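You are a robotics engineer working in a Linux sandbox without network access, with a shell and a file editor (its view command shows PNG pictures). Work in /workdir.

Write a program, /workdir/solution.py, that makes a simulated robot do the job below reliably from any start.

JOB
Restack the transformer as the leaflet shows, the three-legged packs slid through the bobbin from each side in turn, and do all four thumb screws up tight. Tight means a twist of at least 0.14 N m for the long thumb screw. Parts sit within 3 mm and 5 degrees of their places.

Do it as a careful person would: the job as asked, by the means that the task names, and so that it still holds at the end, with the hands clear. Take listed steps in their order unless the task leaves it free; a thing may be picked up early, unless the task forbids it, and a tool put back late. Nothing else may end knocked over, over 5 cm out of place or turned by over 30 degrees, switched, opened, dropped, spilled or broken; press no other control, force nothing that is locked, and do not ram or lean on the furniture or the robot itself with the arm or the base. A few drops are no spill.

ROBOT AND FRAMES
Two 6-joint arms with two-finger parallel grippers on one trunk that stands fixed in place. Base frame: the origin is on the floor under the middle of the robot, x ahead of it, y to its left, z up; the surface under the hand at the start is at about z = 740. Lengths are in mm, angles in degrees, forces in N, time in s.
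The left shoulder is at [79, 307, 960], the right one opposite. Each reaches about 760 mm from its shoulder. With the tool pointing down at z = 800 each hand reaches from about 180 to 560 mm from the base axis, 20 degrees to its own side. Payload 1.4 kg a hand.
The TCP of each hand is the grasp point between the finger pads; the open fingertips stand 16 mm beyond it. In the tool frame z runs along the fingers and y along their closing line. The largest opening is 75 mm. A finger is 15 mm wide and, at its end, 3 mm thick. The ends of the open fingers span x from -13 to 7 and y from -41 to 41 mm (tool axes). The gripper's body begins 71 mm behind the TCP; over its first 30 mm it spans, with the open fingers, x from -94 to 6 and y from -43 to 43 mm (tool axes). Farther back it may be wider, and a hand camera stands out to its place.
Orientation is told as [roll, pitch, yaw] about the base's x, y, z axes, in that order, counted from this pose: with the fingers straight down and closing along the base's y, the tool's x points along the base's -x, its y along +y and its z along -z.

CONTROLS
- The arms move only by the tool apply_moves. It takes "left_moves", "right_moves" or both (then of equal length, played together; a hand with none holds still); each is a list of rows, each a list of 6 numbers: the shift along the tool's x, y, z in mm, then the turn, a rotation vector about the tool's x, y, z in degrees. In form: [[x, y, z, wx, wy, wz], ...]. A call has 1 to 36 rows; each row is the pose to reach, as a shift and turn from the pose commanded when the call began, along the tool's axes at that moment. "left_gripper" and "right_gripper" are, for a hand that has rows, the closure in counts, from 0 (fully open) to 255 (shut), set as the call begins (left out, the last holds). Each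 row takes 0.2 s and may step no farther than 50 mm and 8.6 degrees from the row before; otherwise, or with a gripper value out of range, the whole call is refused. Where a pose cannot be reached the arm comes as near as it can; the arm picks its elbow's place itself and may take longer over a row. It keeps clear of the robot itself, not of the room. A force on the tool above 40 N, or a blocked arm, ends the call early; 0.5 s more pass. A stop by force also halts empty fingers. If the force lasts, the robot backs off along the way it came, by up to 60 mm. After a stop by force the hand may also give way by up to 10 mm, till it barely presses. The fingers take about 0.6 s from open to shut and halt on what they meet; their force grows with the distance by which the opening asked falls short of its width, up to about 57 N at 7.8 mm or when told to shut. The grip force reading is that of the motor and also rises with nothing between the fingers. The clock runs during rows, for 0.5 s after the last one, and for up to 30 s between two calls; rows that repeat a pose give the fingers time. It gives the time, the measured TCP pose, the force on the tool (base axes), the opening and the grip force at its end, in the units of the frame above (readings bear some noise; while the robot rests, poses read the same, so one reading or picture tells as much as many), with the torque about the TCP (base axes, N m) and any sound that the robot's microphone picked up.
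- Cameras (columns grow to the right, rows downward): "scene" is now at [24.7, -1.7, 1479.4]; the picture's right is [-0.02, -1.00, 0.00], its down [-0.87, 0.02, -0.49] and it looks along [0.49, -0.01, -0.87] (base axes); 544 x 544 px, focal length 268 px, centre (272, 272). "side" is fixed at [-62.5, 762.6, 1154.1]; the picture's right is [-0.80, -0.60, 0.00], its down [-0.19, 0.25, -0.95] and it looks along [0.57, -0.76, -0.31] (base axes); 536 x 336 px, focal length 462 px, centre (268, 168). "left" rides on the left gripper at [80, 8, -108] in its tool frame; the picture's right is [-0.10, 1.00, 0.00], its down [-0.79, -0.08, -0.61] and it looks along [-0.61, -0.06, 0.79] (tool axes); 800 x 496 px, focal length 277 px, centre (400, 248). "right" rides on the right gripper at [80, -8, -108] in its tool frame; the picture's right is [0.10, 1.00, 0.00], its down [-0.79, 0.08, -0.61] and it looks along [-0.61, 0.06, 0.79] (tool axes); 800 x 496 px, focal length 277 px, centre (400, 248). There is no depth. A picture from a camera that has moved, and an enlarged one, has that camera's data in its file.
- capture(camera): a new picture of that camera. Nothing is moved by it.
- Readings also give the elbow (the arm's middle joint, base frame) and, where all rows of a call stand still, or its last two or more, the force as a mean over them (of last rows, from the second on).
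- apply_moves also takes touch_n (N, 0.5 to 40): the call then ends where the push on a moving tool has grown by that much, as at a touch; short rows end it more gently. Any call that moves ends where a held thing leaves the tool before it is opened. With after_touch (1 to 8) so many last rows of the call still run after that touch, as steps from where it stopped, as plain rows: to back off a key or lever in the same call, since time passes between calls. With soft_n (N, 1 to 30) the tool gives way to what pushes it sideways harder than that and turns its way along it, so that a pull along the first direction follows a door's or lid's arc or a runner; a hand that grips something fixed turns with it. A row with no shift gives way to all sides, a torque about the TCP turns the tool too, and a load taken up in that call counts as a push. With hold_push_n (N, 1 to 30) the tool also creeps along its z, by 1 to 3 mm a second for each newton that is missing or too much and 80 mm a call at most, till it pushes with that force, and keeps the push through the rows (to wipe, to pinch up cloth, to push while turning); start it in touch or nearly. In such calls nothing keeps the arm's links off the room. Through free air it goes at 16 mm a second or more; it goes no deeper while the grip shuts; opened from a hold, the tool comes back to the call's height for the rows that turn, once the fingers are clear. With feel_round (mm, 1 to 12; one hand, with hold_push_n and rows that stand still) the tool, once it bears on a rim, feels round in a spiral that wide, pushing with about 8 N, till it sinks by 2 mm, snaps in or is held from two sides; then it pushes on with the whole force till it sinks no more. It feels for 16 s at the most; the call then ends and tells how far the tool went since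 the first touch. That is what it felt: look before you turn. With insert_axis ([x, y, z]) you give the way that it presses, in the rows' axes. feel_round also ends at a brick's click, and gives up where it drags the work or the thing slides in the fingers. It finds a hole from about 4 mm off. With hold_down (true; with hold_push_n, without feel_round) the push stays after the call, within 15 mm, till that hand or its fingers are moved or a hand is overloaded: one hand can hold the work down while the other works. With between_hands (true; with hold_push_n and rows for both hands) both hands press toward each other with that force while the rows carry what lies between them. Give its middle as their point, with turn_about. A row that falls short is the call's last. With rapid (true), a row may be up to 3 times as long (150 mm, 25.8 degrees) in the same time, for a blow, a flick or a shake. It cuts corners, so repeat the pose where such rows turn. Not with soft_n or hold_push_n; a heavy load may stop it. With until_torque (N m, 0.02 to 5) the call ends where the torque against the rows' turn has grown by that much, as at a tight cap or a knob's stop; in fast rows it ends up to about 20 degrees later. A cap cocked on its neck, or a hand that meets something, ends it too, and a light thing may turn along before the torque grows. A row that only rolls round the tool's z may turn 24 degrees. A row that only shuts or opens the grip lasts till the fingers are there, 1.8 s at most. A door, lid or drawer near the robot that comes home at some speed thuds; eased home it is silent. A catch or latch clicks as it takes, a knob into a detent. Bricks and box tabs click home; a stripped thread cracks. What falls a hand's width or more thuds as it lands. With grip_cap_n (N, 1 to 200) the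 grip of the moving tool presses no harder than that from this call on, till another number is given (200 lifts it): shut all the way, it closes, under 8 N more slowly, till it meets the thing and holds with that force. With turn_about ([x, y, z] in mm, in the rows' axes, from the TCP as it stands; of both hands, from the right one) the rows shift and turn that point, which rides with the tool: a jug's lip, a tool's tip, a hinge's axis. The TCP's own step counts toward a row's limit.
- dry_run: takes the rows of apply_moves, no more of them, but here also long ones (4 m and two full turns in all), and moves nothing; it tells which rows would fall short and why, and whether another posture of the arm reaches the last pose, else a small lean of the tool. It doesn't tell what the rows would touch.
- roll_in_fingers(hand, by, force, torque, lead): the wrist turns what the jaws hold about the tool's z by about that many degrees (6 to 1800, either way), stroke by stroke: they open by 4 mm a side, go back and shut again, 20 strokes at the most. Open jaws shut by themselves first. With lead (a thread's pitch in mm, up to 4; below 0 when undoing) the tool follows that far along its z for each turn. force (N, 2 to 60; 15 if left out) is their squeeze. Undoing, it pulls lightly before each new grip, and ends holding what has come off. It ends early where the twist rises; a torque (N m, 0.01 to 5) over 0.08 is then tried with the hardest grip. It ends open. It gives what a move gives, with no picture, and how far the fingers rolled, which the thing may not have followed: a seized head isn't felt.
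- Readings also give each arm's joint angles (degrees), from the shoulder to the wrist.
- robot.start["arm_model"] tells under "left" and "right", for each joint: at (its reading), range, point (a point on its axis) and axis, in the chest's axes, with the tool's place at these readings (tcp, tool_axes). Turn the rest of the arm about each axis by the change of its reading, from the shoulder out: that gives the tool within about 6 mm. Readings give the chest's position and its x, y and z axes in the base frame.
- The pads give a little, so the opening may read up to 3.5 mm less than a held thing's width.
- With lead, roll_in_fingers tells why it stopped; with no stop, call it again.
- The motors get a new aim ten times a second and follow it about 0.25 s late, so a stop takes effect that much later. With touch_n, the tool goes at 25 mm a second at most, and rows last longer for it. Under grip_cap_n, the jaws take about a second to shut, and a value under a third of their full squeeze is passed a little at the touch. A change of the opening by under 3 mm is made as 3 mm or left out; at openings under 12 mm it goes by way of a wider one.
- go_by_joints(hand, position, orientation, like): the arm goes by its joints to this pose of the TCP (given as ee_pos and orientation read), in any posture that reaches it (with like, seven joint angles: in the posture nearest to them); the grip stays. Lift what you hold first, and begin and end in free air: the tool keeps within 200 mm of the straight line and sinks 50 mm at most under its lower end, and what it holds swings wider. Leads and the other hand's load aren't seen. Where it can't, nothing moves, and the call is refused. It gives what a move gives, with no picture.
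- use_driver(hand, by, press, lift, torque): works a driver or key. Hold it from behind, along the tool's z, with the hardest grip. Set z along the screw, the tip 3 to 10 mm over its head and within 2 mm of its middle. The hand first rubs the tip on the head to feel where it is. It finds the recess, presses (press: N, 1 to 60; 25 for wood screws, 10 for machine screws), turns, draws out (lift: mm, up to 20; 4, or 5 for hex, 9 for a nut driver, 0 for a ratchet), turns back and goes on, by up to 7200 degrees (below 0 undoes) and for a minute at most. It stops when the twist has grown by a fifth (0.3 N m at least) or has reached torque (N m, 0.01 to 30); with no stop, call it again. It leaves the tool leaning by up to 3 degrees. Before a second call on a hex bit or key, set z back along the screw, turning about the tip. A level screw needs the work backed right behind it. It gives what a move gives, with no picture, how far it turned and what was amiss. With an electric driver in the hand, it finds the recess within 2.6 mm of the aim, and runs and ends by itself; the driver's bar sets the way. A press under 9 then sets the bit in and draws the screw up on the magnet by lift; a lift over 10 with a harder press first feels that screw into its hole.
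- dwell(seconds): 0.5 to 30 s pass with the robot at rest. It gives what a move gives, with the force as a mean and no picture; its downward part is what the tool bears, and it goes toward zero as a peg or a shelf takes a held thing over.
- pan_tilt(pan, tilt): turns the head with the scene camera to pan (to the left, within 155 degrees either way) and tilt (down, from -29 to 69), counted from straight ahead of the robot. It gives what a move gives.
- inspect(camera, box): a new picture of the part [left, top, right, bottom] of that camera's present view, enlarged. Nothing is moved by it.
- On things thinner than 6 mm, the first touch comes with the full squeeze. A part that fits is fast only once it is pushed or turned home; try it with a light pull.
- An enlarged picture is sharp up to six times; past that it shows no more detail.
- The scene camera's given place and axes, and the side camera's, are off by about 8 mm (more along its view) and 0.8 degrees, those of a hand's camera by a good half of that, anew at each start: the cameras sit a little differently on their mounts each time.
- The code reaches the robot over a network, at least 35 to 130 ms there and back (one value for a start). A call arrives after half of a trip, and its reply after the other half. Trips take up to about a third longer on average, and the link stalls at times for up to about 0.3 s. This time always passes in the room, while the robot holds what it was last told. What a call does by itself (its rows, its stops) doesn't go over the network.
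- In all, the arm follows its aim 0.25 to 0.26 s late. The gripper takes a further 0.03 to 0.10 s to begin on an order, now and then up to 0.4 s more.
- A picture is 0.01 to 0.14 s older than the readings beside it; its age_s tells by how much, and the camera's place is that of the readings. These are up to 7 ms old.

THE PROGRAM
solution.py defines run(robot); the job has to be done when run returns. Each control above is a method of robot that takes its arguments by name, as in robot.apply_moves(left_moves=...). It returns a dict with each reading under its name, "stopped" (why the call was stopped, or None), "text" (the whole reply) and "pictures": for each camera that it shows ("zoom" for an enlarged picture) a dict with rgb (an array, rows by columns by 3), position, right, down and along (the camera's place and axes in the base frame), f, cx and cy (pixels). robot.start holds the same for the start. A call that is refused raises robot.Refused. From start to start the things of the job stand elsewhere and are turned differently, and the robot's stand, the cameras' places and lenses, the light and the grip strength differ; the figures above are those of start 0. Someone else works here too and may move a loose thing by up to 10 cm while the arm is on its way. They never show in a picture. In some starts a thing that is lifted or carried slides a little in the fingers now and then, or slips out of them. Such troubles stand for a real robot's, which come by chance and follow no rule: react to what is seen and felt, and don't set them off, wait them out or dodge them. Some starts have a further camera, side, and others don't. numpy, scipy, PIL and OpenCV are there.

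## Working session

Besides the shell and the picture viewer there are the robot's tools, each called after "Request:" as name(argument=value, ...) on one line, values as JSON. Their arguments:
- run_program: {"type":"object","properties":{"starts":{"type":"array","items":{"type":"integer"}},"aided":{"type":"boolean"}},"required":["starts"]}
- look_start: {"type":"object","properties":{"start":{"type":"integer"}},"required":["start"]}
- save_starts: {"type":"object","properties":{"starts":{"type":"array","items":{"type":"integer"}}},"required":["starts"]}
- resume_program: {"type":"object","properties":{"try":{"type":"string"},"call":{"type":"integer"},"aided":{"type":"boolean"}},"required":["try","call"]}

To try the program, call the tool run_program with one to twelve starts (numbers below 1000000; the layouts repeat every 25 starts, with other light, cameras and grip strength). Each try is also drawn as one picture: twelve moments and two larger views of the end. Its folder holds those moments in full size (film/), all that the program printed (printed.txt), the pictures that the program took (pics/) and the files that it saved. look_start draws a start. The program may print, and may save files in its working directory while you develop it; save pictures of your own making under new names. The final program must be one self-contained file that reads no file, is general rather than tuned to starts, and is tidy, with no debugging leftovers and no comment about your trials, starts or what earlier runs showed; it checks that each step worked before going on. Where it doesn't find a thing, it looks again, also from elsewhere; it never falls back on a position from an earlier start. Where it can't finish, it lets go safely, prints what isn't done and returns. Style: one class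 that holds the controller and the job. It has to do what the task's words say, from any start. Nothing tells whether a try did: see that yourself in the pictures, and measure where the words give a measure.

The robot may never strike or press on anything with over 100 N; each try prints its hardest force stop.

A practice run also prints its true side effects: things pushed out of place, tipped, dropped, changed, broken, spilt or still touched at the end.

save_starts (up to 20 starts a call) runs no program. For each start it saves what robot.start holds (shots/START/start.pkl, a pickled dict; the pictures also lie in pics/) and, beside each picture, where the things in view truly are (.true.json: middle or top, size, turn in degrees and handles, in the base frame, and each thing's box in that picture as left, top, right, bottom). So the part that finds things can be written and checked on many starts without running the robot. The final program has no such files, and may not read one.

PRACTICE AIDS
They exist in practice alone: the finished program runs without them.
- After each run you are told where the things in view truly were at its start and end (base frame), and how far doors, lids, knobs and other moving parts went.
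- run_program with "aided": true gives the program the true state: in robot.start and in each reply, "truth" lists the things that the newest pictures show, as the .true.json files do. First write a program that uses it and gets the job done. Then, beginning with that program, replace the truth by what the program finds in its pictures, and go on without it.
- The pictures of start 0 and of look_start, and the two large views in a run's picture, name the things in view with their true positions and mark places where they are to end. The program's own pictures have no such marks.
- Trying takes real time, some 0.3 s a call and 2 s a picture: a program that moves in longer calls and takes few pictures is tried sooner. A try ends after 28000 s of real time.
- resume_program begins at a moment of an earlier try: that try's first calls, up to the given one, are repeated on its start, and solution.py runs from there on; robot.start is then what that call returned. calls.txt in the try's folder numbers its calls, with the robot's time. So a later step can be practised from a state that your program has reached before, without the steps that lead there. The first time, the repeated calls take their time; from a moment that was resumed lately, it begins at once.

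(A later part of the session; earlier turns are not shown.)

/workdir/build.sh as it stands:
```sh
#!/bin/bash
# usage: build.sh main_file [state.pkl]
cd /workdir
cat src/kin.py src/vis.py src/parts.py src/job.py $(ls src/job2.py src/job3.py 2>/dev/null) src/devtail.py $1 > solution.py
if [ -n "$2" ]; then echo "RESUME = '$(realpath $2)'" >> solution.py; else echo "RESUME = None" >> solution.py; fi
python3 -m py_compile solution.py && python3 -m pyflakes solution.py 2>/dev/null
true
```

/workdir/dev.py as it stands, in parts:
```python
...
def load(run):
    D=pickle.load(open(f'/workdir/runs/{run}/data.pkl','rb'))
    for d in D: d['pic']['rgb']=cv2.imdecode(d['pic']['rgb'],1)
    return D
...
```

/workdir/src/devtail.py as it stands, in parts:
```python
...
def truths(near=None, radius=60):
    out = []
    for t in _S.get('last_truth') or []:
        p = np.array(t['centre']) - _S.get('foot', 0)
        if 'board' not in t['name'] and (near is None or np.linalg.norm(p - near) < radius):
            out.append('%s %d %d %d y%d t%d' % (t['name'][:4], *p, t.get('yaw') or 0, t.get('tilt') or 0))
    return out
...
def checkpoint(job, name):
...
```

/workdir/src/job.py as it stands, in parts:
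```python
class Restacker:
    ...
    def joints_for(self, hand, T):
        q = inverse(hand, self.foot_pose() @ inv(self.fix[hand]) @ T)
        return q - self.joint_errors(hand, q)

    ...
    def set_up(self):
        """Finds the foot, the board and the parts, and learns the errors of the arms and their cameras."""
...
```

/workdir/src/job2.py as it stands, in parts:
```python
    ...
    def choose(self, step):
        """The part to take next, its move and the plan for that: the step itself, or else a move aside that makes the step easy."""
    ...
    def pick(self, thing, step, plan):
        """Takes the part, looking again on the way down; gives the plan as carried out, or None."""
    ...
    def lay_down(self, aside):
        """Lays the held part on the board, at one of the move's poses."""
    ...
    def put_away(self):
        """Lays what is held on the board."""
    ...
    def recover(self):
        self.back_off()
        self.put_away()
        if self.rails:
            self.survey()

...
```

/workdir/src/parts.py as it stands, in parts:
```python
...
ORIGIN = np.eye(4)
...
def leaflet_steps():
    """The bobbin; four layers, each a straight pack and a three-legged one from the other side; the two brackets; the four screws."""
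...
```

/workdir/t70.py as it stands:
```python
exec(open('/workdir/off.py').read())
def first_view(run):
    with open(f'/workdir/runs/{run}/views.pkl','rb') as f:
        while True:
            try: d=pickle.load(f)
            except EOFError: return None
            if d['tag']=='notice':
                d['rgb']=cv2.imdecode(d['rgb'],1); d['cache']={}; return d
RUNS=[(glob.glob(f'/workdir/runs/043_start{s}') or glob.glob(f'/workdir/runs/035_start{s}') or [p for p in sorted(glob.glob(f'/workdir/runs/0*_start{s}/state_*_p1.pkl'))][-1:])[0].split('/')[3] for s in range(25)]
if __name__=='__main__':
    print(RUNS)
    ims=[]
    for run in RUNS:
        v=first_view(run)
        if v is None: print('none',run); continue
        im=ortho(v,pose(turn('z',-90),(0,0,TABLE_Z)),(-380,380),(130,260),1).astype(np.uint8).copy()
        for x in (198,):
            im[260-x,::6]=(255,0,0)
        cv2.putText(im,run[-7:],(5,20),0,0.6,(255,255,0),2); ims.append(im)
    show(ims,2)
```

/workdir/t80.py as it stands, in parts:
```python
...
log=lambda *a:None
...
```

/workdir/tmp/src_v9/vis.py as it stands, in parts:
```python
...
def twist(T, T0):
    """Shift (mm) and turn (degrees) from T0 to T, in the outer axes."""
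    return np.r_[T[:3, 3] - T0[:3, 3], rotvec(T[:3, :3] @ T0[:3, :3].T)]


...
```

```bash
cd /workdir && cat src/job3.py
```

```text
    # ------------------------------------------------------------ squaring the stack
    def come_over(self, sites, yaws, opening=75):
        """Brings a hand over the first of some sites at the stack; gives the hand, its poses at the sites, and its view."""
        world, options = self.surroundings(), []
        hover = max(STACK_Z + 13 - sites[0][2], 32)
        for hand in SIDE:
            for yaw, pitch in [(yaw, pitch) for yaw in yaws for pitch in range(-48, 1, 8)]:
                poses = [top_grip(np.array(site, float), yaw, pitch) for site in sites]
                q = self.joints_for(hand, np.array(poses + [lifted(poses[0], hover + 18)]))
                if reserve(q).min() > 4 and all(self.room_at(hand, hand_bulk(opening), T, world, 6) > 1.5 for T in poses):
                    options.append((strain(q).sum() + abs(pitch) / 40 + np.abs(q[-1] - self.joints(hand)).max() / 200, hand, poses))
        if not options:
            raise RuntimeError("no hand can square the stack")
        _, hand, poses = min(options, key=lambda option: option[0])
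        log('SQUARE', hand, self.joints_for(hand, poses[0]).round(), twist(poses[0], ORIGIN))  #D
        self.park(OTHER[hand])
        self.travel(hand, lifted(poses[0], hover + 18))
        self.jaws(hand, opening)
        for radius, tolerance in ((8, 1.5), (3, 0.8)):
            view = self.sight_work(hand, radius)
            self.approach(hand, lifted(poses[0], hover - 4), (0, 0, 6), tolerance, tries=3)
        keep(self, view, 'over')  #D
        return hand, poses, view

    def squeeze(self, hand, T, width, force=25):
        """Presses the stack from both sides, to that width at the most; gives a view of it from above."""
        above = self.tool_pose(hand)[2, 3] + 13 - T[2, 3]
        self.approach(hand, T, (0, 0, 6), 0.7, tries=3)
        found = self.jaws(hand, 0, 8, grip_cap_n=force)
        log('  squeezed', found, self.reply[hand + "_grip_force"], truths([0, 0, 36], 26))  #D
        self.jaws(hand, 75, 3)
        self.glide(hand, lifted(T, above), step=10)
        if found > width:
            raise RuntimeError("the stack doesn't close up")
        return self.sight_work(hand, 5)

    def close_stack(self):
        """Presses each straight pack and its three-legged one together; from then on the packs count as one body with the foot."""
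        hand, (T,), _ = self.come_over([(0, 0, -1)], (0,))
        view = self.squeeze(hand, T, 56.5)
        self.things, self.work = [t for t in self.things if not t["kind"]["rails"]], STACK
        self.measure_placed(self.placed(BOBBIN)[0], [view])

    def square_ends(self, bracket):
        """Brings the ends of the packs and of a bracket flush, so that their holes are in line."""
        hand, (T,), _ = self.come_over([(0, 0.9 * bracket["goal"][1, 3], -1)], (90, -90))
        bracket["T"][0, 3] *= 0.5
        self.measure_placed(bracket, [self.squeeze(hand, T, 67.5)], 3)
        bracket["flush"] = True
        bracket["snug"] = not all(t["flush"] for t in self.placed(BRACKET))

    def press_brackets(self):
        """Presses the brackets against the bobbin, since they lie close to tipping off the stack, and sees to one that has tipped."""
        screws, brackets = self.placed(SCREW), [t for t in self.placed(BRACKET) if len(self.beside(SCREW, t["goal"])) < 2]
        hand, (T,), view = self.come_over([(-10 if screws else 0, 0, STACK_Z + 6)], (0,))
        for bracket in brackets:
            if not (self.measure_placed(bracket, [view], 3) or self.measure_placed(bracket, [self.sight_work(hand, 5)], 5, 0.32)):
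                if self.beside(SCREW, bracket["goal"]):
                    return self.push_back(bracket)
                bracket["placed"] = False
                return self.survey()
        if len(brackets) == 2:
            view = self.squeeze(hand, T, 64.5, 12)
            keep(self, view, 'pressed')  #D
        for bracket in brackets:
            self.measure_placed(bracket, [view], 3)
            bracket["snug"] = True

    def push_back(self, bracket):
        """Sweeps the shut fingers along a bracket that has swung off the stack about its one screw."""
        side, bracket["T"] = np.sign(bracket["goal"][1, 3]), np.array(bracket["goal"])
        hand, path, _ = self.come_over([(x, y * side, 25) for x, y in ((35, 68), (0, 55), (-12, 47))], (0,), 0)
        onward = clearance(hand_bulk(0), path[-1], bulk([(BRACKET, bracket["goal"])])) + 2
        self.glide(hand, *path, step=5)
        end = shifted(path[-1], (0, -side * onward, 0))
        for _ in range(4):
            self.glide(hand, end, step=1.5)
            short = side * (self.tool_pose(hand) - end)[1, 3]
            log('  pushed', onward, twist(self.tool_pose(hand), path[-1]), self.reply[hand + "_wrist_force"])  #D
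            if short < 2:
                break
            self.learn(hand, end)
        self.glide(hand, path[-1], lifted(path[-1], 45), step=6)
        bracket["snug"] = False

    # ------------------------------------------------------------ putting the screws in
    def post_watcher(self, hand, hole):
        """Sets the hand's camera where it sees over the hole, across the scene camera's line of sight."""
        other = OTHER[hand]
        points = np.array([(*hole[:2], z) for z in range(37, 100, 6)] + [(x, y, PLATE_Z + 1) for x in (-47, 47) for y in (-67, 67)])
        blockers = self.known_solids(self.held) + self.arm_solids(other, self.tool_pose(other)) + self.arm_solids(other, lifted(self.tool_pose(other), -25))
        ahead = unit((hole - self.scene_pose[:3, 3])[:2])

        def cost(direction, q):
            return strain(q) + 1 / (1.02 - (unit(direction[:2]) @ ahead) ** 2) + 10 * (direction[2] + 0.62) ** 2

        T = self.viewpoint(hand, points, cost, (190, 240, 310), blockers, 35, (22, 30, 38, 48))
        if T is None:
            raise RuntimeError("the %s hand's camera can't get a view of the stack" % hand)
        log('  post', hand, (T @ self.mount(hand))[:3, 3].round(), self.joints_for(hand, T).round())  #D
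        self.travel(hand, T, 25)

    def two_views(self, hand):
        """The work as the hand's camera and the scene camera see it."""
        view = self.picture("scene", np.array([(0, 0, 30.0)]))
        fit = self.fit_foot_on_board(view, [ORIGIN], 8)
        log('  scene', round(fit["match"], 2), fit["count"], twist(fit["T"], ORIGIN))  #D
        view["T"] = inv(fit["T"]) @ view["T"]
        return [self.sight_work(hand, 8), view]

    def fit_screw(self, thing, views, guesses, radius):
        """The screw's pose near the guesses, as the views show it, or None."""
        middle = guesses[len(guesses) // 2]
        views = [crop(view, move(middle, (0, 0, -25)), 55 + radius, self.known_solids(thing)) for view in views]
        starts = [middle] + [T for first, second in (views, views[::-1]) for start in search(SCREW, guesses, first, radius, keep=3)
                             for T in search(SCREW, [start], second, radius, keep=1)]
        spread = (radius, radius, radius, 6, 6, 0.1)
        fit = max((refine(SCREW, T, views, spread, middle, (2.5, 1.6, 1.0, 0.6, 0.4, 0.3)) for T in starts), key=evidence)
        fit = polish(SCREW, fit, views, spread, middle)
        log('  screw', round(fit["match"], 2), fit["count"], move(fit["T"], (0, 0, -60)), rotvec(fit["T"] @ inv(pose(turn("z", bearing(fit["T"][:3, 0])))))[:2], 'centre', move(fit["T"], (0, 0, -27)), truths(move(fit["T"], (0, 0, -27)), 14))  #D
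        return fit["T"] if fit["match"] > 0.42 and fit["count"] > 40 else None

    def beside(self, kind, T):
        """The placed parts of a kind on the same side of the bobbin as T."""
        return [t for t in self.placed(kind) if t["goal"][1, 3] * T[1, 3] > 0]

    def bracket_hole(self, goal, views):
        """How far from the screw's goal the bracket's hole is seen."""
        bracket, least = self.beside(BRACKET, goal)[0], 0.27 if self.beside(SCREW, goal) else 0.33
        if not (self.measure_placed(bracket, views, 3) or self.measure_placed(bracket, self.two_views(OTHER[self.held["hand"]]), 5, least) or bracket["doubted"]):
            bracket.update(snug=False, doubted=True)
            raise RuntimeError("a bracket doesn't show in its place")
        holes = move(bracket["T"], [(x, 0, 0) for x in (HOLE_X, -HOLE_X)]) - goal[:3, 3]
        return min(holes * [1, 1, 0], key=np.linalg.norm)

    def toward_arm(self, inward, across=0.0):
        """A level shift toward the holding arm's shoulder, and across that."""
        return turn("z", self.joints(self.held["hand"])[0]) @ [-inward, across, 0]

    def hover(self, goal):
        """Brings the held screw to rest just over the bracket's hole, a little short of it, since the arm slides outward where it presses."""
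        tolerance = (0.8, 0.8, 1.8)
        for _ in range(7):
            hole = self.bracket_hole(goal, self.sight_load(8))
            aim = shifted(goal, hole * max(0.5, 1 - 1 / (np.linalg.norm(hole) + 0.1)) + self.toward_arm(0.7) + [0, 0, 22.5])
            self.retreat = lifted(aim, 8) @ inv(self.held["grip"])
            if self.is_at(aim, tolerance):
                return True
            near = self.is_at(aim, (5, 5, 14))
            self.bring(aim if near else lifted(aim, 8), self.side_step((goal[0, 3], 0, 0)), tolerance if near else 2.5)
        return False

    def lowest_release(self, goal):
        """How far under the goal the hand has room to take a bracket's first screw, which would kick the bracket if it dropped far."""
        hand, world, depth = self.held["hand"], self.surroundings(), 0
        while depth < DEEPER and not self.beside(SCREW, goal):
            T = lifted(goal, -depth - 2) @ inv(self.held["grip"])
            if reserve(self.joints_for(hand, T)) < 3 or self.room_at(hand, hand_bulk(OPEN_ON_HEAD), T, world, 6) < 4:
                break
            depth += 2
        return -depth

    def lower_screw(self, goal):
        """Lowers the screw in short moves, swaying where it sticks; tells whether it got deep enough to drop by itself."""
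        def height():
            return self.pose_of(self.held)[2, 3] - goal[2, 3]

        start, lowest, stuck = self.pose_of(self.held), self.lowest_release(goal), 0
        sways = np.array([(0.7, 0), (2.2, 0), (1.5, 1.4), (1.5, -1.4), (0, 0)])
        self.carry(lifted(start, 16.3 - height()), step=1.5)
        self.is_at(lifted(start, 16.3 - start[2, 3] + goal[2, 3]), 1)  #D
        while height() > lowest + (2.5 if lowest else 4) and stuck < (len(sways) if height() > 9 else 3 if lowest else 1):
            before = height()
            sway = self.toward_arm(*sways[stuck]) * (1 if before > 9 else 0.6)
            self.carry(shifted(goal, sway + [0, 0, max(before - 3.8, lowest - 1)]), step=1.3)
            log('  lower', stuck, lowest, round(before, 1), round(height(), 1), move(self.pose_of(self.held), (0, 0, -60)), self.pose_of(self.held)[:2, 3])  #D
            stuck = stuck + 1 if height() > before - 1.6 else 0
            if stuck and height() > 9:
                self.sight_load(3)
        if height() < 10 and (stuck or np.linalg.norm((self.pose_of(self.held) - goal)[:2, 3]) > 0.9):
            self.carry(lifted(goal, height() + 0.3), step=1.3)
            log('  centred', move(self.pose_of(self.held), (0, 0, -60)), self.pose_of(self.held)[:2, 3])  #D
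        return height() < 10

    def put_screw(self, goal):
        """Lowers the held screw into its hole and lets it drop; from the hole's rim it is lifted and aimed anew."""
        thing, hand = self.held, self.held["hand"]
        self.travel(hand, lifted(goal, 46) @ inv(thing["grip"]), 12)
        self.post_watcher(OTHER[hand], goal[:3, 3])
        for _ in range(5):
            if self.hover(goal) and self.lower_screw(goal):
                break
            self.carry(lifted(self.pose_of(thing), goal[2, 3] + 25 - self.pose_of(thing)[2, 3]), step=3)
        else:
            raise RuntimeError("a screw doesn't go into its hole")
        self.let_go()
        for _ in range(2):
            views = self.two_views(OTHER[hand])
            T = self.fit_screw(thing, views, [pose(None, (*goal[:2, 3], z)) for z in (60, 68, 76)], 8)
            for view in views:  #D
                keep(self, view, 'left')  #D
            if T is not None and np.linalg.norm(move(T, (0, 0, STACK_Z - T[2, 3]))[:2] - goal[:2, 3]) < 3:
                thing.update(placed=True, goal=goal, T=pose(None, (*goal[:2, 3], T[2, 3])), tightened=0)
                return self.watch_brackets(views)
            self.park(hand)
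        raise RuntimeError("a screw doesn't stand in its hole")

    def watch_brackets(self, views):
        """Notes a bracket with one screw in it that has crept outward or doesn't show."""
        for bracket in self.placed(BRACKET):
            if len(self.beside(SCREW, bracket["goal"])) == 1:
                seen = self.measure_placed(bracket, views, 3, 0.3)
                bracket["snug"] = seen and (abs(bracket["T"][1, 3]) < HOLE_Y + 0.3 or len(self.placed(SCREW)) > 2)

    # ------------------------------------------------------------ doing up the screws
    def plan_strokes(self, thing, above):
        """The hand, its lean and the headings between which it can turn the screw, and go the same way above it."""
        world, best = self.surroundings(without=thing), None
        head, yaws = np.r_[thing["goal"][:2, 3], SEATED_Z], np.arange(170, -171, -5.0)
        for hand in SIDE:
            for pitch in (-15, -24, -33, -42):
                poses = np.array([top_grip(head, yaw, pitch) for yaw in yaws])
                able = np.minimum(reserve(self.joints_for(hand, poses)), reserve(self.joints_for(hand, lifted(poses, above - SEATED_Z)))) > 7
                run = []
                for yaw, T, ok in zip(yaws, poses, able):
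                    run = run + [yaw] if ok and self.room_at(hand, hand_bulk(OPEN_ON_HEAD), T, world, 4) > 2 else []
                    merit = min(len(run), 40) * 5 + 1.5 * pitch
                    if len(run) > 6 and (best is None or merit > best[0]):
                        best = merit, hand, pitch, run
        if best is None:
            raise RuntimeError("no hand can turn a screw")
        return best[1], best[2], best[3][0], best[3][-1]

    def set_course(self, thing):
        """Goes through a stroke above the screw, noting at a few headings where the hand truly is; ends with the fingers round the head."""
        above = max(t["T"][2, 3] for t in self.placed(SCREW)) + 15
        hand, pitch, start, end = self.plan_strokes(thing, above + 6)
        yaws = np.linspace(end, start, 2 + int((start - end) / 70))
        course = {"hand": hand, "pitch": pitch, "axis": thing["goal"][:2, 3], "start": start, "end": end, "yaws": yaws, "fixes": [], "lift": 0.0}
        log('COURSE', hand, pitch, start, end, course["axis"])  #D
        self.park(OTHER[hand])
        self.travel(hand, top_grip(np.r_[course["axis"], above + 6], end, pitch), 12)
        self.jaws(hand, OPEN_ON_HEAD, grip_cap_n=200)
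        self.sight_work(hand, 8)
        for earlier, yaw in zip(np.r_[end, yaws], yaws):
            self.circle(course, above, earlier, yaw)
            self.sight_head(hand, thing)
            course["fixes"].append(twist(self.fix[hand], ORIGIN))
        self.approach(hand, top_grip(np.r_[course["axis"], thing["T"][2, 3]], start, pitch), (0, 0, 8), 1.5, tries=3)
        return course

    def course_joints(self, course, height, yaw):
        """The joints for a grip on the head at that height and heading; the hand's correction becomes the one seen there."""
        if course["fixes"]:
            yaws = course["yaws"][:len(course["fixes"])]
            self.fix[course["hand"]] = twisted(ORIGIN, np.array([np.interp(yaw, yaws, column) for column in np.transpose(course["fixes"])]))
        return self.joints_for(course["hand"], top_grip(np.r_[course["axis"], height + course["lift"]], yaw, course["pitch"]))

    def circle(self, course, height, start, end, sink=0.0, **options):
        """Turns the hand about the screw's axis, easing in and out; the wrist, which follows more slowly than the arm, is led ahead."""
        hand, n = course["hand"], int(abs(end - start) / 11) + 2
        done = np.cumsum(np.r_[0, 0.5, np.ones(n - 2), 0.5]) / (n - 1)
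        arm, wrist = (np.array([self.course_joints(course, height - sink * share, start + share * (end - start))
                                for share in np.interp(np.arange(1, n + 2) - lag, np.arange(n + 1), done)]) for lag in (WRIST_LAG, 0.0))
        if not self.follow(hand, np.c_[arm[:, :3], wrist[:, 3:]], rapid=True, **options):
            raise RuntimeError("the %s arm was stopped: %s" % (hand, self.reply["stopped"]))
        tell(self, course, height - sink, end, 'circle')  #D
        if np.linalg.norm(move(self.tool_pose(hand), PAD)[:2] - course["axis"]) > 8:
            raise RuntimeError("the %s hand doesn't keep to a screw's axis" % hand)

    def return_stroke(self, course, height, yaw):
        """Turns the open hand back to where its strokes begin; the height that it misses there is made up for from then on."""
        hand, start = course["hand"], course["start"]
        self.circle(course, height, yaw, start, **closure(hand, OPEN_ON_HEAD))
        miss = (self.tool_pose(hand) - top_grip(np.r_[course["axis"], height], start, course["pitch"]))[2, 3]
        course["lift"] = np.clip(course["lift"] - 0.6 * miss, -6, 6)

    def sight_head(self, hand, thing):
        """Measures, with the hand's camera, how high a screw stands in its hole."""
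        view = self.sight_work(hand, 5)
        axis = thing["goal"][:2, 3]
        views = [crop(view, np.r_[axis, 55], 45, self.known_solids(thing))]
        fits = [refine(SCREW, pose(None, (*axis, z)), views, (0.6, 0.6, 4, 0.7, 0.7, 0.1), None, (1.6, 1.0, 0.6, 0.4, 0.3))
                for z in np.arange(SEATED_Z, max(thing["T"][2, 3], DROPPED_Z) + 4, 1.5)]
        fit = max(fits, key=evidence)
        log('  head', round(fit["match"], 2), fit["count"], fit["T"][:3, 3], truths(np.r_[axis, 30], 14))  #D
        keep(self, view, 'head')  #D
        if fit["match"] < 0.35:
            raise RuntimeError("a screw's head doesn't show in its place")
        thing["T"] = pose(None, (*axis, fit["T"][2, 3]))
        return fit["T"][2, 3]

    def run_down(self, course, thing):
        """Turns the screw with a light grip till its collar is on the bracket; one that doesn't sink is gripped harder and pushed."""
        hand, start, end = course["hand"], course["start"], course["end"]
        height, gain, stalls = thing["T"][2, 3], THREAD * (start - end) / 360, 0
        while height > SEATED_Z + (1.0 if stalls else 0.3):
            if stalls > 4:
                raise RuntimeError("a screw doesn't go down")
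            push = min(6.0, height - SEATED_Z) if stalls or height > DROPPED_Z + 1.5 else 0.0
            strokes = 2 if push else min(int((height - SEATED_Z) / gain) + 1, int(1.2 / gain) + 1)
            for level in height - gain * np.arange(strokes):
                self.circle(course, level, start, end, gain + push, **closure(hand, HEAD_WIDTH - (6 if push else 2.5)))
                if push:
                    self.jaws(hand, OPEN_ON_HEAD, 2)
                self.return_stroke(course, level - gain, end)
            fix, before, height = self.fix[hand], height, self.sight_head(hand, thing)
            stalls = stalls + 1 if before - height < 0.35 * strokes * gain else 0
            if np.linalg.norm((twist(self.fix[hand], fix))[:2]) > 4:
                raise RuntimeError("the foot has shifted")

    def twist_felt(self, course):
        """The torque on the hand about the screw's axis, the joints' friction included."""
        hand = course["hand"]
        lever = self.tool_pose(hand)[:2, 3] - course["axis"]
        force = self.reply[hand + "_wrist_force"]
        return self.reply[hand + "_torque"][2] + (lever[0] * force[1] - lever[1] * force[0]) / 1000

    def tighten(self, course, thing):
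        """Turns the screw on in short steps, with the hardest grip, till the aimed twist has been felt twice."""
        hand, start, height = course["hand"], course["start"], thing["T"][2, 3]
        steps = [(yaw, yaw - 11) for yaw in np.arange(start, course["end"] + 10, -11)]
        idle = []
        for yaw, onward in steps[:5]:
            self.circle(course, height, yaw, onward)
            idle.append(self.twist_felt(course))
        felt = 0
        for _ in range(int(900 / (11 * len(steps))) + 1):
            self.return_stroke(course, height, onward)
            self.jaws(hand, 0, 4)
            if not self.has_width(hand, HEAD_WIDTH):
                raise RuntimeError("the fingers miss a screw's head")
            for yaw, onward in steps:
                self.circle(course, height, yaw, onward)
                felt += self.twist_felt(course) - np.mean(idle) > AIMED_TWIST
                if felt == 2:
                    break
            log('  TWIST', np.round(idle, 2), round(self.twist_felt(course), 2), felt)  #D
            self.jaws(hand, OPEN_ON_HEAD, 3)
            if felt == 2:
                return
        raise RuntimeError("a screw doesn't get tight")

    def do_up(self, thing):
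        """Runs a screw down and tightens it."""
        course = self.set_course(thing)
        self.run_down(course, thing)
        self.tighten(course, thing)
        if self.sight_head(course["hand"], thing) > SEATED_Z + 1.2:
            raise RuntimeError("a screw is stiff before its collar is down")
        self.withdraw(course["hand"], 22)
        thing["tightened"] += 1

    # ------------------------------------------------------------ the job
    def next_step(self):
        """The leaflet's first step that isn't done; the packs of a squared stack are no longer listed one by one."""
        for step in leaflet_steps():
            if not (self.work is STACK and step["kind"]["rails"]):
                if not any(np.allclose(t["goal"][:3, 3], step["poses"][0, :3, 3]) for t in self.placed(step["kind"])):
                    return step
        return None

    def progress(self):
        packs = E_PACK["count"] + I_PACK["count"] + 1 if self.work is STACK else 0
        return self.ready + packs + sum(t["placed"] * (1 + t.get("flush", 0) + t.get("tightened", 0)) for t in self.things)

    def advance(self):
        """Does the next piece of the work; tells whether there was one. Each screw is tightened once more when all are tight."""
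        step, brackets = self.next_step(), self.placed(BRACKET)
        kind = step and step["kind"]
        if not self.ready:
            self.set_up()
        elif kind is BRACKET and self.work is not STACK:
            self.close_stack()
        elif kind is SCREW and not all(t["snug"] for t in brackets):
            self.press_brackets()
        elif kind is SCREW and not all(t["flush"] for t in brackets):
            self.square_ends(min(brackets, key=lambda t: t["flush"]))
        elif step:
            self.do_step(step)
        else:
            screw = min(self.placed(SCREW), key=lambda t: (t["tightened"], t.get("tries", 0), -t["T"][2, 3]))
            if screw["tightened"] == 2:
                return False
            screw["tries"] = screw.get("tries", 0) + 1
            self.do_up(screw)
        return True

    def left_to_do(self):
        step = self.next_step()
        if step is None:
            return "%d thumb screws are not known to be tight" % sum(not t["tightened"] for t in self.placed(SCREW))
        return "the next %s and all that follows it are not in place" % step["kind"]["name"]

    def stand_clear(self):
        """Lets go of what is still held, as low as it can, and takes both hands out of the way."""
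        for act in (self.back_off, self.put_away, self.set_down, self.park_both):
            try:
                act()
            except self.mishaps as mishap:
                print("While standing clear:", mishap)

    def do_job(self):
        """Works through the leaflet; after a mishap it looks round and takes up the first thing that isn't done."""
        trouble, best, idle = None, 0, 0
        while idle < 14:
            try:
                if trouble:
                    self.recover()
                trouble = None
                if not self.advance():
                    break
            except self.mishaps as mishap:
                log('TROUBLE', mishap, truths(), '' if isinstance(mishap, RuntimeError) else traceback.format_exc())  #D
                trouble = str(mishap)
            if self.progress() > best:  #D
                checkpoint(self, 'p%d' % self.progress())  #D
            best, idle = max(best, self.progress()), 0 if self.progress() > best else idle + 1
        else:
            print("Not done: %s (%s)." % (self.left_to_do(), trouble or "no grip on it worked"))
        self.stand_clear()
```

```bash
cd /workdir && cat > exp/picks.py <<'E'
def main(job):
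    job.set_up()
    checkpoint(job, 'p1')
    job.loose = lambda kind: [t for t in job.things if t["kind"] is kind and not t["placed"] and not t.get('skip')]
    for step in leaflet_steps()[9:]:
        trouble = False
        for attempt in range(6):
            try:
                if trouble:
                    job.recover()
                trouble = False
                thing, mv, plan = job.choose(step)
                log('STEP' if mv is step else 'ASIDE', step["kind"]["name"], plan["hand"], round(plan["cost"], 1), 'C' * plan['cornered'], 'w', plan['width'], twist(thing["T"], ORIGIN), job.joints_for(plan["hand"], plan["pick"]).round(), truths(thing['T'][:3, 3], 45))
                if mv is step and (plan['cost'] < 5.5 or thing.get('moved')):
                    thing['skip'] = True
                    break
                plan = job.pick(thing, mv, plan)
                if plan is None:
                    thing["failures"] = thing.get("failures", 0) + 1
                    log('NOPICK', truths(thing['T'][:3, 3], 60))
                    continue
                thing['moved'] = True
                job.lay_down(mv) if mv is not step else job.put_away()
                log('LAID', twist(thing['T'], ORIGIN), truths(thing['T'][:3, 3], 45))
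            except job.mishaps as mishap:
                log('TROUBLE', mishap, truths(), '' if isinstance(mishap, RuntimeError) else traceback.format_exc())
                trouble = True
        else:
            log('GAVE UP', step['kind']['name'])
    log('END')
BUDGET, TROUBLES = 1150, 6
E
./build.sh exp/picks.py; export OMP_NUM_THREADS=1 OPENBLAS_NUM_THREADS=1; (timeout 100 python3 t80.py 0 16 > tmp/o1.txt 2>&1 &) ; timeout 100 python3 t80.py 0 15 13 > tmp/o2.txt 2>&1; sleep 15; cat tmp/o1.txt tmp/o2.txt
```

```text
15 0 True 1 
13 0 True 13 bra> w2 7.6 [80, -407]
```

```bash
cd /workdir && sleep 20; cat tmp/o1.txt; python3 - <<'E'
import pickle,numpy as np
t,l=pickle.load(open('tmp/first_043_start16.pkl','rb'))
for x in t: print(x['kind'],x['T'][:3,3].round(1),x['T'][:3,2].round(2))
E
grep -n "thumb" runs/043_start16/log.txt | head -20
```

```text
16 0 False 43 bra> w66 8.4 [101, -388]; FAIL bra [[-77.0, 400.0, -21.0]]
0 [-102.8   22.     5.1] [-0.01  0.    1.  ]
1 [ -94.9 -165.9  -11.2] [0. 0. 1.]
1 [-94.9 165.9 -11.2] [0. 0. 1.]
1 [   9.9 -165.7  -11.2] [0. 0. 1.]
1 [ 10.  165.7 -11.2] [0. 0. 1.]
2 [ 10.3 255.4 -11.2] [0. 0. 1.]
2 [-94.9 255.5 -11.2] [0. 0. 1.]
2 [  10.2 -255.3  -11.2] [0. 0. 1.]
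2 [ -95.1 -255.6  -11.2] [0. 0. 1.]
3 [ 101.1 -387.9  -21.9] [-0.07 -0.29  0.95]
3 [-76.8 400.1 -21.3] [ 0.43  0.52 -0.74]
4 [-138.4 -284.3  -13. ] [-0.18  0.98  0.13]
4 [120.1  32.6 -13. ] [-0.87  0.4   0.28]
4 [  68.9 -315.2  -13. ] [-0.23 -0.96  0.13]
14:[ 135 c  15 t   6 cpu  28]   found thumb screw 0.69 [118.1   32.65 -10.78 -89.46  17.98 132.95] 0 -1 4
15:[ 135 c  15 t   6 cpu  28]   found thumb screw 0.68 [-138.57 -284.15  -12.58  -71.39   60.4    79.81] 0 -1 3
16:[ 135 c  15 t   6 cpu  28]   found thumb screw 0.65 [  68.49 -315.    -12.49   73.09   57.61  -83.17] 0 -1 2
17:[ 135 c  15 t   6 cpu  28]   found thumb screw 0.53 [ 203.5  -168.16  -24.56   73.1    58.72  -82.  ] 0 -1 1
41:[ 272 c  48 t 108 cpu  39]   refit thumb screw 0.52 100 [ 1.23  2.13  0.54  2.14  0.32 -1.69]
42:[ 272 c  48 t 108 cpu  39]   refit thumb screw 0.6 141 [ 0.8   0.06 -0.77  0.9  -0.07 -0.17]
112:[ 482 c 110 t 201 cpu  53]   refit thumb screw 0.55 65 [-2.67 -6.52 -0.15 -1.28 -3.13 -2.  ]
157:[ 586 c 148 t 255 cpu  60]   refit thumb screw 0.61 91 [ 0.16 -1.19  0.6   0.19  0.08  1.31]
191:[ 691 c 189 t 306 cpu  66]   refit thumb screw 0.67 135 [-1.2  -2.15 -0.32 -0.63 -1.59  2.47]
192:[ 691 c 189 t 306 cpu  67]   refit thumb screw 0.71 147 [ 0.19  0.63 -0.24 -0.28  0.01 -1.31]
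193:[ 691 c 189 t 306 cpu  67]   refit thumb screw 0.64 140 [-0.07 -1.86 -0.05 -2.81  0.75 -1.44]
194:[ 692 c 189 t 306 cpu  67]   refit thumb screw 0.57 127 [-0.42  0.16  0.3  -0.06  0.12 -0.19]
200:[ 704 c 192 t 315 cpu  69]   refit thumb screw 0.63 96 [ 0.78 -1.86 -0.22  0.47 -0.1   0.32]
228:[ 783 c 215 t 351 cpu  74]   refit thumb screw 0.52 116 [-4.23 -1.62 -0.52  1.2  -0.28  1.9 ]
363:[1144 c 334 t 523 cpu  98]   refit thumb screw 0.54 137 [ 0.45  2.88 -0.35 -0.52 -0.49 -4.65]
439:[1441 c 414 t 653 cpu 114]   refit thumb screw 0.35 87 [ 0.   -0.3  -0.31  1.57 -0.35  0.91]
449:[1466 c 424 t 669 cpu 119]   refit thumb screw 0.34 77 [-0.47  0.01  0.16 -0.75  0.25 -1.97]
459:[1491 c 433 t 683 cpu 123]   refit thumb screw 0.41 87 [-0.68  0.11  0.39 -0.91  0.14 -1.91]
469:[1521 c 444 t 701 cpu 128]   refit thumb screw 0.7 143 [ 3.23  1.16 -0.79  1.81 -0.41  0.65]
470:[1522 c 444 t 701 cpu 128]   refit thumb screw 0.5 105 [ 5.34  6.4   0.39  0.65 -0.07 -3.85]
```

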